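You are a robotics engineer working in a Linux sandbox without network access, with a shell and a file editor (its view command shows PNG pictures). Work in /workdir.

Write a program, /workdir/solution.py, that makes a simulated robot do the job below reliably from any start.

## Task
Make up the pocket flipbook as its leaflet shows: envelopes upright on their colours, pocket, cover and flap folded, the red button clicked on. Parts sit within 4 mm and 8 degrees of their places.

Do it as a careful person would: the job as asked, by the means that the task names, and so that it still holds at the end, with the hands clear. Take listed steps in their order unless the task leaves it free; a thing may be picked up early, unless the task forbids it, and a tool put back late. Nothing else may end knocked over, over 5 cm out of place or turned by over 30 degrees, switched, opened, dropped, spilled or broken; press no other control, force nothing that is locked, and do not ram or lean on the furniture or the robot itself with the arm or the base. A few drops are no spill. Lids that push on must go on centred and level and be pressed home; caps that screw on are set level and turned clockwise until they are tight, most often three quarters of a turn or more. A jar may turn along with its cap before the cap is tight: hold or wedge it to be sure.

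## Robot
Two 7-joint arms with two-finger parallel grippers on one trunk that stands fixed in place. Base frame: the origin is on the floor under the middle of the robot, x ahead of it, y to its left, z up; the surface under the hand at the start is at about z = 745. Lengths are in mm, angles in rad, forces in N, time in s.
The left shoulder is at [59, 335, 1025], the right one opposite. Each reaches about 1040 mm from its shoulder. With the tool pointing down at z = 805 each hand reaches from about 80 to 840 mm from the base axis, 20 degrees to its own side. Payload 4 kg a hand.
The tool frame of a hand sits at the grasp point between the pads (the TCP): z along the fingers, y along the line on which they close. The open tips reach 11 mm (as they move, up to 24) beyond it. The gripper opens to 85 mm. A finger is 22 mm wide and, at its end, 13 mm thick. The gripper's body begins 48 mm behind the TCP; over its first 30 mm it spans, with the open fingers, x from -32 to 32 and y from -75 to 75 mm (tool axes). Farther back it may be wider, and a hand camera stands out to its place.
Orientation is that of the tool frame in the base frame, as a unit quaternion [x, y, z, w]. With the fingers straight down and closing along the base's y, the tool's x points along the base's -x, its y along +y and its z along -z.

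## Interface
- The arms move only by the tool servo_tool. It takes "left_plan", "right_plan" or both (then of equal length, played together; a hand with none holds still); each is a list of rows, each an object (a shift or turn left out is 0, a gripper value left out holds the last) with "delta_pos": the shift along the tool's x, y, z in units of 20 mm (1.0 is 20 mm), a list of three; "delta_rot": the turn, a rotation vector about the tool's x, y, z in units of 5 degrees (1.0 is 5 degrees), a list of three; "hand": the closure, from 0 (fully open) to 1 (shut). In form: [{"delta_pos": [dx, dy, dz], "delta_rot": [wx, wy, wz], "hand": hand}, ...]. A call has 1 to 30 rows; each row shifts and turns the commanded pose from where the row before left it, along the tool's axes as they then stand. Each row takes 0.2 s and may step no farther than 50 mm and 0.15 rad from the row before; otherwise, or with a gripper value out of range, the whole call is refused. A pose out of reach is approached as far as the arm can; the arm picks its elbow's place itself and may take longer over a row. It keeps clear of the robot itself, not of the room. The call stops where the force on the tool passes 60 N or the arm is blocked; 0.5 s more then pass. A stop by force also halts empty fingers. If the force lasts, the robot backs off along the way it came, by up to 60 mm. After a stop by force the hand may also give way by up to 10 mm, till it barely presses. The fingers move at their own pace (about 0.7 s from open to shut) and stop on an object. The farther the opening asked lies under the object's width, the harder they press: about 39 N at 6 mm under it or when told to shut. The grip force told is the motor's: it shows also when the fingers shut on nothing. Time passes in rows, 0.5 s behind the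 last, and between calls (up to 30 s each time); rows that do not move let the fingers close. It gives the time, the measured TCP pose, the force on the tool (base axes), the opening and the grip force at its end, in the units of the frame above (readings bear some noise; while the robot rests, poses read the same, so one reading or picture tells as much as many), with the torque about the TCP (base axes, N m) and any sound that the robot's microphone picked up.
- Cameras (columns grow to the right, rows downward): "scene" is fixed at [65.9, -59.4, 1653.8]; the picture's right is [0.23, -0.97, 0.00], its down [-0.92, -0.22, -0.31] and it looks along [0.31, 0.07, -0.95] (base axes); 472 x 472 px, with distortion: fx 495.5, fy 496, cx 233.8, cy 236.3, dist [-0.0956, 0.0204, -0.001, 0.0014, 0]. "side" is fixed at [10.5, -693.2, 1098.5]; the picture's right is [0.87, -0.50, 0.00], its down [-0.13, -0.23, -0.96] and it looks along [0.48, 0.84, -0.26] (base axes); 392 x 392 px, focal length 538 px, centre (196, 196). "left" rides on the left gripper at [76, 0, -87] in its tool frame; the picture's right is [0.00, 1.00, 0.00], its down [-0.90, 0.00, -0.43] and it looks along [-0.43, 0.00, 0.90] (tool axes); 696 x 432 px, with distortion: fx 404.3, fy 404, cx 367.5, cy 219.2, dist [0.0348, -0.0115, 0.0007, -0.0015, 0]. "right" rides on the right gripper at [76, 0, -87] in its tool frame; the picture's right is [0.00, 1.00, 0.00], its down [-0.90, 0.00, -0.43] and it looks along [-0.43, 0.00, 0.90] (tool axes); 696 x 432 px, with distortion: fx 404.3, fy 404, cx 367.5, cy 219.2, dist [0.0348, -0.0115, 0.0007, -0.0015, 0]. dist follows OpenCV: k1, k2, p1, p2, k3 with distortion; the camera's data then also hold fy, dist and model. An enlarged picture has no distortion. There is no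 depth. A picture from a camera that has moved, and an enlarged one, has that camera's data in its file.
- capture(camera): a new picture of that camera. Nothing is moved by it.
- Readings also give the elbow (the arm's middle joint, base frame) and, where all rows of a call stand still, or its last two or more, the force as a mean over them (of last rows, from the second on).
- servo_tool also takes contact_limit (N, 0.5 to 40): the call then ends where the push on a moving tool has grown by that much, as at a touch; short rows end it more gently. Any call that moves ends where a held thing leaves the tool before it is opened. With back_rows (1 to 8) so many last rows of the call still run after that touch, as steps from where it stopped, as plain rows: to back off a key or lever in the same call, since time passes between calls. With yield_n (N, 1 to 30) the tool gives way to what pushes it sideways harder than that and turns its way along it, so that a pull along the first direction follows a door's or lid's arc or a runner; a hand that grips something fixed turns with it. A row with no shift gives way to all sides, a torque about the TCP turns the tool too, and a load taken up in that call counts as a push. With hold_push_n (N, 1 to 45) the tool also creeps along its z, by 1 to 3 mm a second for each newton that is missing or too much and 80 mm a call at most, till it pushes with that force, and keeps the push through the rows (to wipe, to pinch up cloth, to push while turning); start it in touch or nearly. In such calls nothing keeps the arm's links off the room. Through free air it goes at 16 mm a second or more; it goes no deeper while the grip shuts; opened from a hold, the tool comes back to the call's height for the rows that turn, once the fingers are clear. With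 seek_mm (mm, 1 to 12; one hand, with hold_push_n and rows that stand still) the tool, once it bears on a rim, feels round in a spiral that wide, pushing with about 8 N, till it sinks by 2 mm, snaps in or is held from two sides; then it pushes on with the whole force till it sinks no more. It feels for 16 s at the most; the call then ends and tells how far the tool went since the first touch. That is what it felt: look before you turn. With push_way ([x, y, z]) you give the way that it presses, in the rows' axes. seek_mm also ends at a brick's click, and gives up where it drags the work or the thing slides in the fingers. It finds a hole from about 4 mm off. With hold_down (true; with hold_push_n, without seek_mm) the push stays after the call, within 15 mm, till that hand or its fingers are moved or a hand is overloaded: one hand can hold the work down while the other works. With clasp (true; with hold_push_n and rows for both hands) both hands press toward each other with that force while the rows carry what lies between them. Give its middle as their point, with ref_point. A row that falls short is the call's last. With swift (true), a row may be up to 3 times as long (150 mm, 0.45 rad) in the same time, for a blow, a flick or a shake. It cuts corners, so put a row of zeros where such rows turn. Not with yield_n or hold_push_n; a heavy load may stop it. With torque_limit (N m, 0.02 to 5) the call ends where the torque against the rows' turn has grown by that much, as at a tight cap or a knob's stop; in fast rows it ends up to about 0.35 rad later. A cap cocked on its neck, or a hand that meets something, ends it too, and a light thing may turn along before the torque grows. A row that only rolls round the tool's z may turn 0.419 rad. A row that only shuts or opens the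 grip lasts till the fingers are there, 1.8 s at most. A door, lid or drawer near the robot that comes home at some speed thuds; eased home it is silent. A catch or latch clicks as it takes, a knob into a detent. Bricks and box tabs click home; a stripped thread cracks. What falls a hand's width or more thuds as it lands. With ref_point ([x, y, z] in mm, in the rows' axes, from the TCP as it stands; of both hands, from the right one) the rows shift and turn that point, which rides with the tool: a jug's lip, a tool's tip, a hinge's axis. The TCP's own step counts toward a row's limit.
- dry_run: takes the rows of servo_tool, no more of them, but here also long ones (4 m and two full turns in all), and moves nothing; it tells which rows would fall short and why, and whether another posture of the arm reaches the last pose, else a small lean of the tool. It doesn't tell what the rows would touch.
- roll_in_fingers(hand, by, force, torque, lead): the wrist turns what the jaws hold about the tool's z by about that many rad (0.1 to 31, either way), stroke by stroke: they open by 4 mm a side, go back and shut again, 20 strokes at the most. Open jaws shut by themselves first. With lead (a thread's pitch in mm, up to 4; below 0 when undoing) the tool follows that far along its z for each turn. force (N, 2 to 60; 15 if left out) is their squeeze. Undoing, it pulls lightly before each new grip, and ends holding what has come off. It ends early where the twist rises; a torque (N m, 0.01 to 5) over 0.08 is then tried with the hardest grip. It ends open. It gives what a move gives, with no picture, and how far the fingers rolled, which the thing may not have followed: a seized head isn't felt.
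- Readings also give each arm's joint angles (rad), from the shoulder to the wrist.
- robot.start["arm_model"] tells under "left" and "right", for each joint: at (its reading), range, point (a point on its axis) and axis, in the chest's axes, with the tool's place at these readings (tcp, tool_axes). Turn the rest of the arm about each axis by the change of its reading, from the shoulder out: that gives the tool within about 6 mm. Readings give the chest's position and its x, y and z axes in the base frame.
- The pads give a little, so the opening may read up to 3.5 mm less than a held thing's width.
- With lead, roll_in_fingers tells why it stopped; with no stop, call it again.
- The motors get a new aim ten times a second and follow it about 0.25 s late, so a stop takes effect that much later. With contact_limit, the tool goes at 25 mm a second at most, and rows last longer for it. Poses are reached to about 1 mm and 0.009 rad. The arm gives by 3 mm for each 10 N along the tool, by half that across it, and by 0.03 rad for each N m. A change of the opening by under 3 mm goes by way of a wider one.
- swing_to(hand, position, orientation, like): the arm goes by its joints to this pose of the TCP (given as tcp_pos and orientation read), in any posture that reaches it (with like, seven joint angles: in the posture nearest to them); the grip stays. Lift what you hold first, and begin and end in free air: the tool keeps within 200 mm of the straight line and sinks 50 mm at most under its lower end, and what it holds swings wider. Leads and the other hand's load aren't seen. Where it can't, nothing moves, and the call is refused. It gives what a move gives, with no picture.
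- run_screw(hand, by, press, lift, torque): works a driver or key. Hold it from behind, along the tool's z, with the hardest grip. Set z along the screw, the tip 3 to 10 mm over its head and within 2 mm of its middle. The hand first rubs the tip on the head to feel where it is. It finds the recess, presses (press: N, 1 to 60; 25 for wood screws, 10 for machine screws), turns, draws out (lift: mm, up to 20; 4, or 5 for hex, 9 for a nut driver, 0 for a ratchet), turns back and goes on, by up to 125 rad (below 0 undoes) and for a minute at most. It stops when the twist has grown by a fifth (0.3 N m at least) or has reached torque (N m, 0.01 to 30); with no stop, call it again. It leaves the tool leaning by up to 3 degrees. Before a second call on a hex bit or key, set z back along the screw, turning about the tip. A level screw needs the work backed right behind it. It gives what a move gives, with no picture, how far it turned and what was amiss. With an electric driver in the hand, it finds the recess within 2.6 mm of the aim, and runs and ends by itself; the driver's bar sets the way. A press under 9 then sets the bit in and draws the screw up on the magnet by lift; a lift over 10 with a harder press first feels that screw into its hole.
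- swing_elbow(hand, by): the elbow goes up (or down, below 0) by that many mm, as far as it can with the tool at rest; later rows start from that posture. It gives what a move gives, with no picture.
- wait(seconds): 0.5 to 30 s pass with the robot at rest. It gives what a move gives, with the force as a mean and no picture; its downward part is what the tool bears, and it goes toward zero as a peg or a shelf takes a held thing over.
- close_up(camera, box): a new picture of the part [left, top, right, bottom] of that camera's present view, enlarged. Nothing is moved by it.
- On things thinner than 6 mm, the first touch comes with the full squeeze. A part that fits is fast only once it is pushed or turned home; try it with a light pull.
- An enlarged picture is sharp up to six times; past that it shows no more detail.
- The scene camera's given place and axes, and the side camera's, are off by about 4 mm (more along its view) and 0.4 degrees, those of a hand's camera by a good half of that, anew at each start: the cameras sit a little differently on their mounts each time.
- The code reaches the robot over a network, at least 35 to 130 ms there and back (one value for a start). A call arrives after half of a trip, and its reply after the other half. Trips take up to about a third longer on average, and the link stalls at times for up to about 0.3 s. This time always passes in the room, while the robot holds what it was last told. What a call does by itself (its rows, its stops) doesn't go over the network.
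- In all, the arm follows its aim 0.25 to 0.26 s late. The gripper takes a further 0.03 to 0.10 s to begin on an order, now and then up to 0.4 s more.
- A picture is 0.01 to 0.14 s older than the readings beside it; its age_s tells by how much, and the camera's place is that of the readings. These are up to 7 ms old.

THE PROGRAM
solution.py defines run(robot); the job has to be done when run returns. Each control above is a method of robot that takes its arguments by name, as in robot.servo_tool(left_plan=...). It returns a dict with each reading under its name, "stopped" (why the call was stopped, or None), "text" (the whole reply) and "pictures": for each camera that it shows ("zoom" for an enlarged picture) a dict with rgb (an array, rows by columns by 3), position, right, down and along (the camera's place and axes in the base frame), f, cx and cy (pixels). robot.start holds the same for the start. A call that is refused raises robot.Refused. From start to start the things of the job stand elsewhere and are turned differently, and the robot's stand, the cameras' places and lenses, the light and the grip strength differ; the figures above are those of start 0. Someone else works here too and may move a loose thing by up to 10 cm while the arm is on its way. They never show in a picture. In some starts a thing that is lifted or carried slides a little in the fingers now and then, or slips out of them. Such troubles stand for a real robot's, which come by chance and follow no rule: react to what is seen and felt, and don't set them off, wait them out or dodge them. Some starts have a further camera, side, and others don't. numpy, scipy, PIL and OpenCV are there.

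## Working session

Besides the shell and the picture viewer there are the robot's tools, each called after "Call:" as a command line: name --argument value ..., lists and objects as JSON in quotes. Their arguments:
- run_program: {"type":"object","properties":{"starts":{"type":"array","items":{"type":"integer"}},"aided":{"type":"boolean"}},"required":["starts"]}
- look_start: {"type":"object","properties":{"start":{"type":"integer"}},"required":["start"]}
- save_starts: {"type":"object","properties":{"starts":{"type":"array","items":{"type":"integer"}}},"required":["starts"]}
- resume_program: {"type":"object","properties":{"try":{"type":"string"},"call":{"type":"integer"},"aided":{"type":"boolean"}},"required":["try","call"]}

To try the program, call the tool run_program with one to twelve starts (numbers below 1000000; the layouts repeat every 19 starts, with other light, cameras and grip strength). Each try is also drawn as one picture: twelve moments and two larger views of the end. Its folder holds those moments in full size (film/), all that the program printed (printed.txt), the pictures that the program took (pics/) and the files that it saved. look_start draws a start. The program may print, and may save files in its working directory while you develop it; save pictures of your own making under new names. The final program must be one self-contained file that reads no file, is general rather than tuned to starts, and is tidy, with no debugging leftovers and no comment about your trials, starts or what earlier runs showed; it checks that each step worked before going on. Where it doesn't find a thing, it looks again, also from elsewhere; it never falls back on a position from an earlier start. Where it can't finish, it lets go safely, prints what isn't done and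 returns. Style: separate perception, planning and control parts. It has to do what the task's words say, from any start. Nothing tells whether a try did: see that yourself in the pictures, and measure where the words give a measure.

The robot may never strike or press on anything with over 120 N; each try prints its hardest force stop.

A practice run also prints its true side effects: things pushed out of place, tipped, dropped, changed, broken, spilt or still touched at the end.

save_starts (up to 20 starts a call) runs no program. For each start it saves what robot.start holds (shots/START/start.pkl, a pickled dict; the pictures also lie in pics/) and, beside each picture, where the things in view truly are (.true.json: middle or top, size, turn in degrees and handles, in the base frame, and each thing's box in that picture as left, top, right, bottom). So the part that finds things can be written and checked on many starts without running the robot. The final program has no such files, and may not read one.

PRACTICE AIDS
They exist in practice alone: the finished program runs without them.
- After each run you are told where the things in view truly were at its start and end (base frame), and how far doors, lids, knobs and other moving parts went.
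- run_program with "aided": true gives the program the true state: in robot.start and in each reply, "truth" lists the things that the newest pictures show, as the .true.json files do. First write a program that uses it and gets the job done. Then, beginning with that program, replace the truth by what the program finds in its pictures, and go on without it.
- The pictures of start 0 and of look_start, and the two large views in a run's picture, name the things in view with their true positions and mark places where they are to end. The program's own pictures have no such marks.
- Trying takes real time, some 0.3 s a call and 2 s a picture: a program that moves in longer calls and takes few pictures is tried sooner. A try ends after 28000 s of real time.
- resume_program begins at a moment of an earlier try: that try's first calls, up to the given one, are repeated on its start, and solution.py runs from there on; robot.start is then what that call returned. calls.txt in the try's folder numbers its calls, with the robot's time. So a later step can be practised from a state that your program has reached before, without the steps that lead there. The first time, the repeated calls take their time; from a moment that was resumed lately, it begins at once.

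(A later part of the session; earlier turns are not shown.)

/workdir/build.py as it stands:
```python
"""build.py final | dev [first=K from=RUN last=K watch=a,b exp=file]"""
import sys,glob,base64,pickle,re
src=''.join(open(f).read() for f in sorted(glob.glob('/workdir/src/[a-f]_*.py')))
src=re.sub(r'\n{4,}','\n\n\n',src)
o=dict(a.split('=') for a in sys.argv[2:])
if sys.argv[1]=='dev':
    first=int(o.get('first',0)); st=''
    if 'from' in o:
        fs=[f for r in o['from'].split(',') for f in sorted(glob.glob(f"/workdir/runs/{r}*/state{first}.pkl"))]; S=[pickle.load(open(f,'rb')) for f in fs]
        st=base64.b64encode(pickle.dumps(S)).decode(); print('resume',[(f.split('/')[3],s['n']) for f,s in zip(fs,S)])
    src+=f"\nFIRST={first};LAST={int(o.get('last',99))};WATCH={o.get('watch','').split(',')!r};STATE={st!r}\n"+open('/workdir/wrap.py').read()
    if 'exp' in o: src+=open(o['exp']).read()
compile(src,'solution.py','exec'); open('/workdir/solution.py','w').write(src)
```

Call:
run_program --starts '[22,24,35,32,28,31]' --aided true

```text
start 22: the program ran to its end; ended at 397 s after 204 calls; force stops 0; side effects: none; picture: runs/125_start22/film.png
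truly, at the start (base frame, mm): scored flipbook middle [452.0, -33.0, 755.0], turned -86.0 degrees; hook-backed envelope middle [480.0, 137.0, 759.0], turned -80.0 degrees; hook-backed envelope middle [407.0, -232.0, 759.0], turned -90.0 degrees; hook-backed envelope middle [493.0, -233.0, 759.0], turned -90.0 degrees; hook-backed envelope middle [395.0, 122.0, 759.0], turned -80.0 degrees; closure button middle [461.0, -135.0, 751.0], turned -157.0 degrees; scored flipbook cover middle [446.0, 60.0, 751.0], turned to 6.9 degrees (shut 90.0, open 0.0); envelope rest middle [438.0, 130.0, 751.0], turned 10.0 degrees; snowy roof middle [472.0, 248.0, 775.0], turned -90.0 degrees; window wall middle [569.0, 280.0, 780.0], turned -90.0 degrees; tall fir half middle [631.0, 260.0, 797.0], turned -90.0 degrees; pocket flipbook leaflet middle [668.0, -84.0, 878.0], turned -90.0 degrees; scored flipbook spine middle [449.0, 14.0, 746.0], turned to -0.0 degrees (shut 90.0, open 0.0); envelope rest middle [450.0, -233.0, 751.0], turned 0.0 degrees; scored flipbook closure flap middle [458.0, -103.0, 752.0], turned to 22.0 degrees (shut 90.0, open 0.0); gable wall middle [631.0, 344.0, 806.0], turned -90.0 degrees
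truly, at the end (base frame, mm): scored flipbook middle [453.0, -34.0, 755.0], turned -86.0 degrees; hook-backed envelope middle [478.0, 61.0, 750.0], turned -86.0 degrees; hook-backed envelope middle [414.0, 57.0, 750.0], turned -86.0 degrees; hook-backed envelope middle [484.0, -30.0, 748.0], turned -86.0 degrees; hook-backed envelope middle [422.0, -34.0, 748.0], turned -86.0 degrees; closure button middle [461.0, -135.0, 751.0], turned -157.0 degrees; scored flipbook cover middle [446.0, 60.0, 748.0], turned to 4.6 degrees (shut 90.0, open 0.0); scored flipbook spine middle [449.0, 14.0, 746.0], turned to -1.9 degrees (shut 90.0, open 0.0); envelope rest middle [438.0, 130.0, 751.0], turned 10.0 degrees; scored flipbook gusset middle [391.0, -38.0, 746.0], turned to 0.9 degrees (shut 90.0, open 0.0); scored flipbook pocket middle [375.0, -51.0, 751.0], turned to 20.0 degrees (shut 90.0, open 0.0); scored flipbook wing middle [457.0, -82.0, 746.0], turned to 0.5 degrees (shut 90.0, open 0.0); scored flipbook closure flap middle [458.0, -104.0, 752.0], turned to 22.0 degrees (shut 90.0, open 0.0); snowy roof middle [472.0, 248.0, 775.0], turned -90.0 degrees; battery tea light middle [370.0, 255.0, 763.0], turned -90.0 degrees; window wall middle [569.0, 280.0, 780.0], turned -90.0 degrees
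truly, parts that move: scored flipbook cover turns from 90 (shut) to 0 (open) degrees: 6.9 at the start, 3.4 to 6.9 on the way, 4.6 at the end; scored flipbook spine turns from 90 (shut) to 0 (open) degrees: -0 at the start, -2.7 to 0.5 on the way, -1.9 at the end; scored flipbook closure flap turns from 90 (shut) to 0 (open) degrees: 22 at the start, 22 to 22 on the way, 22 at the end; scored flipbook wing turns from 90 (shut) to 0 (open) degrees: -0 at the start, -0 to 0.5 on the way, 0.5 at the end; scored flipbook pocket turns from 90 (shut) to 0 (open) degrees: 20 at the start, 20 to 20 on the way, 20 at the end; scored flipbook gusset turns from 90 (shut) to 0 (open) degrees: -0 at the start, -0 to 0.9 on the way, 0.9 at the end
ALL DONE 204 396.5

start 24: the program ran to its end; ended at 498 s after 260 calls; force stops 0; side effects: none; picture: runs/125_start24/film.png
truly, at the start (base frame, mm): scored flipbook middle [381.0, -38.0, 755.0], turned -96.0 degrees; hook-backed envelope middle [412.0, 212.0, 759.0], turned -87.0 degrees; hook-backed envelope middle [297.0, -158.0, 759.0], turned -106.0 degrees; hook-backed envelope middle [379.0, -182.0, 759.0], turned -106.0 degrees; hook-backed envelope middle [326.0, 207.0, 759.0], turned -87.0 degrees; closure button middle [276.0, 118.0, 751.0], turned 149.0 degrees; tall fir half middle [531.0, 310.0, 797.0], turned -90.0 degrees; window wall middle [469.0, 330.0, 780.0], turned -90.0 degrees; gable wall middle [531.0, 394.0, 806.0], turned -90.0 degrees; snowy roof middle [372.0, 298.0, 775.0], turned -90.0 degrees; short fir half middle [469.0, 414.0, 785.0], turned -90.0 degrees; envelope rest middle [369.0, 210.0, 751.0], turned 3.0 degrees; pocket flipbook leaflet middle [608.0,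 22.0, 878.0], turned -77.0 degrees; scored flipbook closure flap middle [374.0, -108.0, 752.0], turned to 22.0 degrees (shut 90.0, open 0.0); envelope rest middle [338.0, -170.0, 751.0], turned -16.0 degrees; scored flipbook wing middle [376.0, -86.0, 746.0], turned to -0.0 degrees (shut 90.0, open 0.0)
truly, at the end (base frame, mm): scored flipbook middle [383.0, -27.0, 755.0], turned -96.0 degrees; hook-backed envelope middle [425.0, 62.0, 748.0], turned -96.0 degrees; hook-backed envelope middle [364.0, 69.0, 748.0], turned -97.0 degrees; hook-backed envelope middle [414.0, -32.0, 748.0], turned -97.0 degrees; hook-backed envelope middle [352.0, -26.0, 748.0], turned -96.0 degrees; closure button middle [276.0, 118.0, 751.0], turned 149.0 degrees; scored flipbook cover middle [393.0, 66.0, 746.0], turned to 3.3 degrees (shut 90.0, open 0.0); scored flipbook spine middle [388.0, 20.0, 746.0], turned to -3.1 degrees (shut 90.0, open 0.0); scored flipbook gusset middle [321.0, -20.0, 746.0], turned to 0.9 degrees (shut 90.0, open 0.0); scored flipbook pocket middle [304.0, -30.0, 751.0], turned to 20.0 degrees (shut 90.0, open 0.0); envelope rest middle [369.0, 210.0, 751.0], turned 3.0 degrees; scored flipbook wing middle [378.0, -76.0, 746.0], turned to 0.7 degrees (shut 90.0, open 0.0); scored flipbook closure flap middle [375.0, -97.0, 753.0], turned to 22.0 degrees (shut 90.0, open 0.0); snowy roof middle [372.0, 298.0, 775.0], turned -90.0 degrees; pocket flipbook leaflet middle [608.0, 22.0, 878.0], turned -77.0 degrees; envelope rest middle [338.0, -170.0, 751.0], turned -16.0 degrees
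truly, parts that move: scored flipbook closure flap turns from 90 (shut) to 0 (open) degrees: 22 at the start, 22 to 22 on the way, 22 at the end; scored flipbook wing turns from 90 (shut) to 0 (open) degrees: -0 at the start, -0 to 0.8 on the way, 0.7 at the end; scored flipbook spine turns from 90 (shut) to 0 (open) degrees: -0 at the start, -3.2 to 0.5 on the way, -3.1 at the end; scored flipbook cover turns from 90 (shut) to 0 (open) degrees: 6.9 at the start, 2.8 to 6.9 on the way, 3.3 at the end; scored flipbook gusset turns from 90 (shut) to 0 (open) degrees: -0 at the start, -0 to 0.9 on the way, 0.9 at the end; scored flipbook pocket turns from 90 (shut) to 0 (open) degrees: 20 at the start, 20 to 20 on the way, 20 at the end
ALL DONE 260 497.7

start 35: the program ran to its end; ended at 450 s after 238 calls; force stops 0; side effects: none; picture: runs/125_start35/film.png
truly, at the start (base frame, mm): scored flipbook middle [429.0, -41.0, 755.0], turned -100.0 degrees; hook-backed envelope middle [398.0, 151.0, 759.0], turned -88.0 degrees; hook-backed envelope middle [331.0, -211.0, 759.0], turned -110.0 degrees; hook-backed envelope middle [412.0, -240.0, 759.0], turned -110.0 degrees; hook-backed envelope middle [312.0, 148.0, 759.0], turned -88.0 degrees; closure button middle [368.0, -125.0, 751.0], turned 73.0 degrees; window wall middle [519.0, 280.0, 780.0], turned -90.0 degrees; tall fir half middle [581.0, 260.0, 797.0], turned -90.0 degrees; pocket flipbook leaflet middle [629.0, -63.0, 878.0], turned -86.0 degrees; snowy roof middle [422.0, 248.0, 775.0], turned -90.0 degrees; gable wall middle [581.0, 344.0, 806.0], turned -90.0 degrees; envelope rest middle [371.0, -226.0, 751.0], turned -20.0 degrees; scored flipbook closure flap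 middle [417.0, -110.0, 752.0], turned to 22.0 degrees (shut 90.0, open 0.0); short fir half middle [519.0, 364.0, 785.0], turned -90.0 degrees; scored flipbook wing middle [420.0, -89.0, 746.0], turned to -0.0 degrees (shut 90.0, open 0.0); envelope rest middle [355.0, 150.0, 751.0], turned 2.0 degrees
truly, at the end (base frame, mm): scored flipbook middle [429.0, -40.0, 755.0], turned -102.0 degrees; hook-backed envelope middle [480.0, 47.0, 748.0], turned -102.0 degrees; hook-backed envelope middle [418.0, 57.0, 748.0], turned -101.0 degrees; hook-backed envelope middle [459.0, -47.0, 748.0], turned -102.0 degrees; hook-backed envelope middle [399.0, -32.0, 748.0], turned -102.0 degrees; closure button middle [360.0, 57.0, 751.0], turned 73.0 degrees; scored flipbook cover middle [448.0, 52.0, 746.0], turned to 3.2 degrees (shut 90.0, open 0.0); scored flipbook spine middle [438.0, 7.0, 746.0], turned to -3.0 degrees (shut 90.0, open 0.0); scored flipbook gusset middle [368.0, -27.0, 746.0], turned to 0.9 degrees (shut 90.0, open 0.0); envelope rest middle [355.0, 150.0, 751.0], turned 2.0 degrees; scored flipbook pocket middle [349.0, -35.0, 751.0], turned to 20.0 degrees (shut 90.0, open 0.0); scored flipbook wing middle [419.0, -88.0, 746.0], turned to -0.4 degrees (shut 90.0, open 0.0); scored flipbook closure flap middle [415.0, -110.0, 749.0], turned to 12.8 degrees (shut 90.0, open 0.0); snowy roof middle [422.0, 248.0, 775.0], turned -90.0 degrees; battery tea light middle [320.0, 255.0, 763.0], turned -90.0 degrees; pocket flipbook leaflet middle [629.0, -63.0, 878.0], turned -86.0 degrees
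truly, parts that move: scored flipbook closure flap turns from 90 (shut) to 0 (open) degrees: 22 at the start, 4.5 to 22 on the way, 12.8 at the end; scored flipbook wing turns from 90 (shut) to 0 (open) degrees: -0 at the start, -5 to 0.5 on the way, -0.4 at the end; scored flipbook spine turns from 90 (shut) to 0 (open) degrees: -0 at the start, -3.1 to 0.5 on the way, -3 at the end; scored flipbook cover turns from 90 (shut) to 0 (open) degrees: 6.9 at the start, 2.9 to 6.9 on the way, 3.2 at the end; scored flipbook gusset turns from 90 (shut) to 0 (open) degrees: -0 at the start, -0 to 0.9 on the way, 0.9 at the end; scored flipbook pocket turns from 90 (shut) to 0 (open) degrees: 20 at the start, 20 to 20 on the way, 20 at the end
ALL DONE 238 450.3

start 32: the program ran to its end; ended at 598 s after 301 calls; force stops 0; side effects: none; picture: runs/125_start32/film.png
truly, at the start (base frame, mm): scored flipbook middle [381.0, -88.0, 755.0], turned -74.0 degrees; hook-backed envelope middle [397.0, 87.0, 759.0], turned -91.0 degrees; hook-backed envelope middle [323.0, -283.0, 759.0], turned -106.0 degrees; hook-backed envelope middle [405.0, -306.0, 759.0], turned -106.0 degrees; hook-backed envelope middle [311.0, 88.0, 759.0], turned -91.0 degrees; closure button middle [279.0, -41.0, 751.0], turned -109.0 degrees; tall fir half middle [531.0, 210.0, 797.0], turned -90.0 degrees; window wall middle [469.0, 230.0, 780.0], turned -90.0 degrees; envelope rest middle [364.0, -294.0, 751.0], turned -16.0 degrees; snowy roof middle [372.0, 198.0, 775.0], turned -90.0 degrees; envelope rest middle [354.0, 87.0, 751.0], turned -1.0 degrees; gable wall middle [531.0, 294.0, 806.0], turned -90.0 degrees; scored flipbook closure flap middle [401.0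, -156.0, 752.0], turned to 22.0 degrees (shut 90.0, open 0.0); scored flipbook cover middle [355.0, 1.0, 751.0], turned to 6.9 degrees (shut 90.0, open 0.0); pocket flipbook leaflet middle [626.0, -107.0, 878.0], turned -87.0 degrees; short fir half middle [469.0, 314.0, 785.0], turned -90.0 degrees
truly, at the end (base frame, mm): scored flipbook middle [413.0, -89.0, 755.0], turned -92.0 degrees; hook-backed envelope middle [447.0, 1.0, 748.0], turned -92.0 degrees; hook-backed envelope middle [386.0, 7.0, 748.0], turned -92.0 degrees; hook-backed envelope middle [446.0, -91.0, 748.0], turned -92.0 degrees; hook-backed envelope middle [382.0, -88.0, 748.0], turned -93.0 degrees; closure button middle [336.0, 18.0, 751.0], turned -108.0 degrees; scored flipbook cover middle [416.0, 5.0, 746.0], turned to 2.6 degrees (shut 90.0, open 0.0); scored flipbook spine middle [415.0, -41.0, 746.0], turned to -2.8 degrees (shut 90.0, open 0.0); envelope rest middle [354.0, 88.0, 751.0], turned -1.0 degrees; scored flipbook gusset middle [350.0, -86.0, 746.0], turned to 0.9 degrees (shut 90.0, open 0.0); scored flipbook pocket middle [334.0, -97.0, 751.0], turned to 20.0 degrees (shut 90.0, open 0.0); scored flipbook wing middle [411.0, -137.0, 746.0], turned to 0.8 degrees (shut 90.0, open 0.0); scored flipbook closure flap middle [410.0, -159.0, 753.0], turned to 22.0 degrees (shut 90.0, open 0.0); snowy roof middle [372.0, 198.0, 775.0], turned -90.0 degrees; battery tea light middle [270.0, 205.0, 763.0], turned -90.0 degrees; window wall middle [469.0, 230.0, 780.0], turned -90.0 degrees
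truly, parts that move: scored flipbook closure flap turns from 90 (shut) to 0 (open) degrees: 22 at the start, 22 to 22 on the way, 22 at the end; scored flipbook cover turns from 90 (shut) to 0 (open) degrees: 6.9 at the start, -0.3 to 6.9 on the way, 2.6 at the end; scored flipbook spine turns from 90 (shut) to 0 (open) degrees: -0 at the start, -2.9 to 0.5 on the way, -2.8 at the end; scored flipbook gusset turns from 90 (shut) to 0 (open) degrees: -0 at the start, -0 to 0.9 on the way, 0.9 at the end; scored flipbook wing turns from 90 (shut) to 0 (open) degrees: -0 at the start, -0 to 1 on the way, 0.8 at the end; scored flipbook pocket turns from 90 (shut) to 0 (open) degrees: 20 at the start, 20 to 20 on the way, 20 at the end
ALL DONE 301 598.0

start 28: the program ran to its end; ended at 464 s after 220 calls; force stops 0; side effects: none; picture: runs/125_start28/film.png
truly, at the start (base frame, mm): scored flipbook middle [387.0, 105.0, 755.0], turned -99.0 degrees; hook-backed envelope middle [418.0, 290.0, 759.0], turned -99.0 degrees; hook-backed envelope middle [325.0, -104.0, 759.0], turned -74.0 degrees; hook-backed envelope middle [408.0, -80.0, 759.0], turned -74.0 degrees; hook-backed envelope middle [333.0, 304.0, 759.0], turned -99.0 degrees; closure button middle [489.0, 64.0, 751.0], turned -100.0 degrees; scored flipbook closure flap middle [376.0, 35.0, 752.0], turned to 22.0 degrees (shut 90.0, open 0.0); envelope rest middle [366.0, -92.0, 751.0], turned 16.0 degrees; scored flipbook wing middle [379.0, 57.0, 746.0], turned to -0.0 degrees (shut 90.0, open 0.0); scored flipbook pocket middle [307.0, 105.0, 751.0], turned to 20.0 degrees (shut 90.0, open 0.0); scored flipbook gusset middle [325.0, 114.0, 746.0], turned to -0.0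 degrees (shut 90.0, open 0.0); window wall middle [519.0, 430.0, 780.0], turned -90.0 degrees; snowy roof middle [422.0, 398.0, 775.0], turned -90.0 degrees; scored flipbook spine middle [394.0, 152.0, 746.0], turned to -0.0 degrees (shut 90.0, open 0.0); tall fir half middle [581.0, 410.0, 797.0], turned -90.0 degrees; gable wall middle [581.0, 494.0, 806.0], turned -90.0 degrees
truly, at the end (base frame, mm): scored flipbook middle [387.0, 98.0, 755.0], turned -97.0 degrees; hook-backed envelope middle [428.0, 185.0, 748.0], turned -97.0 degrees; hook-backed envelope middle [370.0, 193.0, 748.0], turned -97.0 degrees; hook-backed envelope middle [419.0, 94.0, 748.0], turned -97.0 degrees; hook-backed envelope middle [356.0, 101.0, 748.0], turned -97.0 degrees; closure button middle [489.0, 64.0, 751.0], turned -100.0 degrees; scored flipbook cover middle [398.0, 191.0, 746.0], turned to 3.4 degrees (shut 90.0, open 0.0); scored flipbook spine middle [393.0, 145.0, 746.0], turned to -3.0 degrees (shut 90.0, open 0.0); scored flipbook gusset middle [325.0, 105.0, 746.0], turned to 0.9 degrees (shut 90.0, open 0.0); envelope rest middle [376.0, 298.0, 751.0], turned -9.0 degrees; scored flipbook pocket middle [307.0, 96.0, 751.0], turned to 20.0 degrees (shut 90.0, open 0.0); scored flipbook wing middle [381.0, 50.0, 746.0], turned to 0.5 degrees (shut 90.0, open 0.0); scored flipbook closure flap middle [378.0, 28.0, 752.0], turned to 22.0 degrees (shut 90.0, open 0.0); snowy roof middle [422.0, 398.0, 775.0], turned -90.0 degrees; battery tea light middle [320.0, 405.0, 763.0], turned -90.0 degrees; window wall middle [519.0, 430.0, 780.0], turned -90.0 degrees
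truly, parts that move: scored flipbook closure flap turns from 90 (shut) to 0 (open) degrees: 22 at the start, 22 to 22 on the way, 22 at the end; scored flipbook wing turns from 90 (shut) to 0 (open) degrees: -0 at the start, -0 to 0.5 on the way, 0.5 at the end; scored flipbook pocket turns from 90 (shut) to 0 (open) degrees: 20 at the start, 20 to 20 on the way, 20 at the end; scored flipbook gusset turns from 90 (shut) to 0 (open) degrees: -0 at the start, -0 to 0.9 on the way, 0.9 at the end; scored flipbook spine turns from 90 (shut) to 0 (open) degrees: -0 at the start, -3.3 to 0.5 on the way, -3 at the end; scored flipbook cover turns from 90 (shut) to 0 (open) degrees: 6.9 at the start, 2.9 to 6.9 on the way, 3.4 at the end
ALL DONE 220 464.1

start 31: the program ran to its end; ended at 449 s after 241 calls; force stops 0; side effects: none; picture: runs/125_start31/film.png
truly, at the start (base frame, mm): scored flipbook middle [481.0, -29.0, 755.0], turned -109.0 degrees; hook-backed envelope middle [483.0, 156.0, 759.0], turned -87.0 degrees; hook-backed envelope middle [430.0, -257.0, 759.0], turned -76.0 degrees; hook-backed envelope middle [514.0, -235.0, 759.0], turned -76.0 degrees; hook-backed envelope middle [397.0, 151.0, 759.0], turned -87.0 degrees; closure button middle [338.0, 53.0, 751.0], turned -123.0 degrees; snowy roof middle [472.0, 248.0, 775.0], turned -90.0 degrees; window wall middle [569.0, 280.0, 780.0], turned -90.0 degrees; tall fir half middle [631.0, 260.0, 797.0], turned -90.0 degrees; envelope rest middle [440.0, 153.0, 751.0], turned 3.0 degrees; gable wall middle [631.0, 344.0, 806.0], turned -90.0 degrees; scored flipbook cover middle [511.0, 59.0, 751.0], turned to 6.9 degrees (shut 90.0, open 0.0); short fir half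 middle [569.0, 364.0, 785.0], turned -90.0 degrees; battery tea light middle [370.0, 255.0, 763.0], turned -90.0 degrees; scored flipbook spine middle [497.0, 16.0, 746.0], turned to -0.0 degrees (shut 90.0, open 0.0); scored flipbook gusset middle [422.0, -9.0, 746.0], turned to -0.0 degrees (shut 90.0, open 0.0)
truly, at the end (base frame, mm): scored flipbook middle [482.0, -29.0, 755.0], turned -109.0 degrees; hook-backed envelope middle [540.0, 49.0, 748.0], turned -108.0 degrees; hook-backed envelope middle [482.0, 69.0, 748.0], turned -109.0 degrees; hook-backed envelope middle [511.0, -39.0, 748.0], turned -109.0 degrees; hook-backed envelope middle [454.0, -19.0, 748.0], turned -109.0 degrees; closure button middle [589.0, 23.0, 751.0], turned -124.0 degrees; scored flipbook cover middle [511.0, 59.0, 746.0], turned to 3.3 degrees (shut 90.0, open 0.0); scored flipbook spine middle [497.0, 16.0, 746.0], turned to -3.0 degrees (shut 90.0, open 0.0); envelope rest middle [441.0, 154.0, 751.0], turned 3.0 degrees; scored flipbook gusset middle [422.0, -9.0, 746.0], turned to 0.9 degrees (shut 90.0, open 0.0); scored flipbook pocket middle [403.0, -15.0, 751.0], turned to 20.0 degrees (shut 90.0, open 0.0); scored flipbook wing middle [466.0, -75.0, 746.0], turned to 0.5 degrees (shut 90.0, open 0.0); scored flipbook closure flap middle [459.0, -96.0, 752.0], turned to 22.0 degrees (shut 90.0, open 0.0); snowy roof middle [472.0, 248.0, 775.0], turned -90.0 degrees; battery tea light middle [370.0, 255.0, 763.0], turned -90.0 degrees; window wall middle [569.0, 280.0, 780.0], turned -90.0 degrees
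truly, parts that move: scored flipbook cover turns from 90 (shut) to 0 (open) degrees: 6.9 at the start, 2.8 to 6.9 on the way, 3.3 at the end; scored flipbook spine turns from 90 (shut) to 0 (open) degrees: -0 at the start, -3.1 to 0.5 on the way, -3 at the end; scored flipbook gusset turns from 90 (shut) to 0 (open) degrees: -0 at the start, -0 to 0.9 on the way, 0.9 at the end; scored flipbook closure flap turns from 90 (shut) to 0 (open) degrees: 22 at the start, 22 to 22 on the way, 22 at the end; scored flipbook wing turns from 90 (shut) to 0 (open) degrees: -0 at the start, -0 to 0.5 on the way, 0.5 at the end; scored flipbook pocket turns from 90 (shut) to 0 (open) degrees: 20 at the start, 20 to 20 on the way, 20 at the end
ALL DONE 241 448.9
```

```bash
cd /workdir; cp -r src old/src_125; python build.py final; cp solution.py old/cand_125.py; awk 'length>120' solution.py; for s in 22 24 35 32 28 31; do L=runs/125_start$s/log.txt; echo "$s: drops $(grep -c DROP $L) takefail $(grep -c 'TAKE FAILED' $L) blind $(grep -c BLIND $L) dragged $(grep -c 'drag_envelope.*press' $L) | $(grep offset $L | tr -d '\n' | sed 's/offset//g')"; done; grep -vE "follow|>>|   level| grip |snowflake" runs/125_start22/log.txt | cut -c1-120 | sed -n '/== 3/,/== 4/p' | head -16; grep "press_envelope.*press" runs/125_start22/log.txt | cut -c1-100
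```

```text
22: drops 4 takefail 4 blind 2 dragged 0 |   1.4  1.5  1.5  1.1
24: drops 4 takefail 4 blind 2 dragged 1 |   0.0  2.5  3.8  1.6  1.5
35: drops 4 takefail 4 blind 2 dragged 1 |   1.8  1.4  0.5  1.6
32: drops 4 takefail 4 blind 2 dragged 0 |   2.2  1.4  1.6  0.7
28: drops 4 takefail 4 blind 2 dragged 1 |   2.5  0.0  1.1  2.5
31: drops 4 takefail 4 blind 2 dragged 1 |   0.5  1.5  0.7  0.7
== 3 the cream envelope @call 70 t=172
 73 see cream True (395.2,123.5,-80.3,h13) err [ 1.4 -0.5] 0.3 z12 t0
   DROP cream 46
 84 TAKE FAILED cream 2 [-117.2  -27.6   35.4] [ 0.2 -0.5 -0.3]
 88 book True (452.7,-33.2,-85.1,h0) 2.6 err [0.8 0.3] 0.1 z8 t0
 88 see cream True (415.4,81.8,-80.0,h9,t13) err [0.6 0.5] 0.0 z8 t11
 90 book True (452.7,-33.1,-85.0,h0) 2.6 err [0.9 0.3] 0.0 z8 t0
 90 see cream True (415.2,81.3,-80.0,h9,t12) err [0.2 0.7] 0.0 z8 t11
 DRAG [-117.3  -27.4    8.9] False
 94 level<close_on_envelope l press  [-117.5  -27.7    6.2] F [1. 1. 4.] w53.2/0
 100 book True (451.6,-32.6,-85.6,h0) 2.6 err [1.4 0.3] -0.4 z8 t0
 107 lay_envelope<put_envelope l touch True [ -0.5 -30.4   1.5] F [-0. -0. -1.] w43.9/12
 110 book True (451.7,-33.2,-85.6,h0) 2.6 err [0.8 0.2] -0.4 z8 t0
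 offset 1.5
 113 press_envelope<put_envelope l touch True [ -0.8 -30.8   4. ] F [-1. -1.  1.] w0.1/34
 114 press_envelope<put_envelope l press  [ -0.2 -30.    3.5] F [-2. -2.  9.] w0.1/33
 69 press_envelope<put_envelope l press  [-93.   30.4   4.7] F [-2. -2. 10.] w0.0/34
 114 press_envelope<put_envelope l press  [ -0.2 -30.    3.5] F [-2. -2.  9.] w0.1/33
 160 press_envelope<put_envelope r press  [ 0.2 31.5  3.6] F [ 3. -2. 10.] w0.0/34
 203 press_envelope<put_envelope r press  [-94.5 -31.6   5.5] F [ 1. -2.  8.] w0.2/34
```

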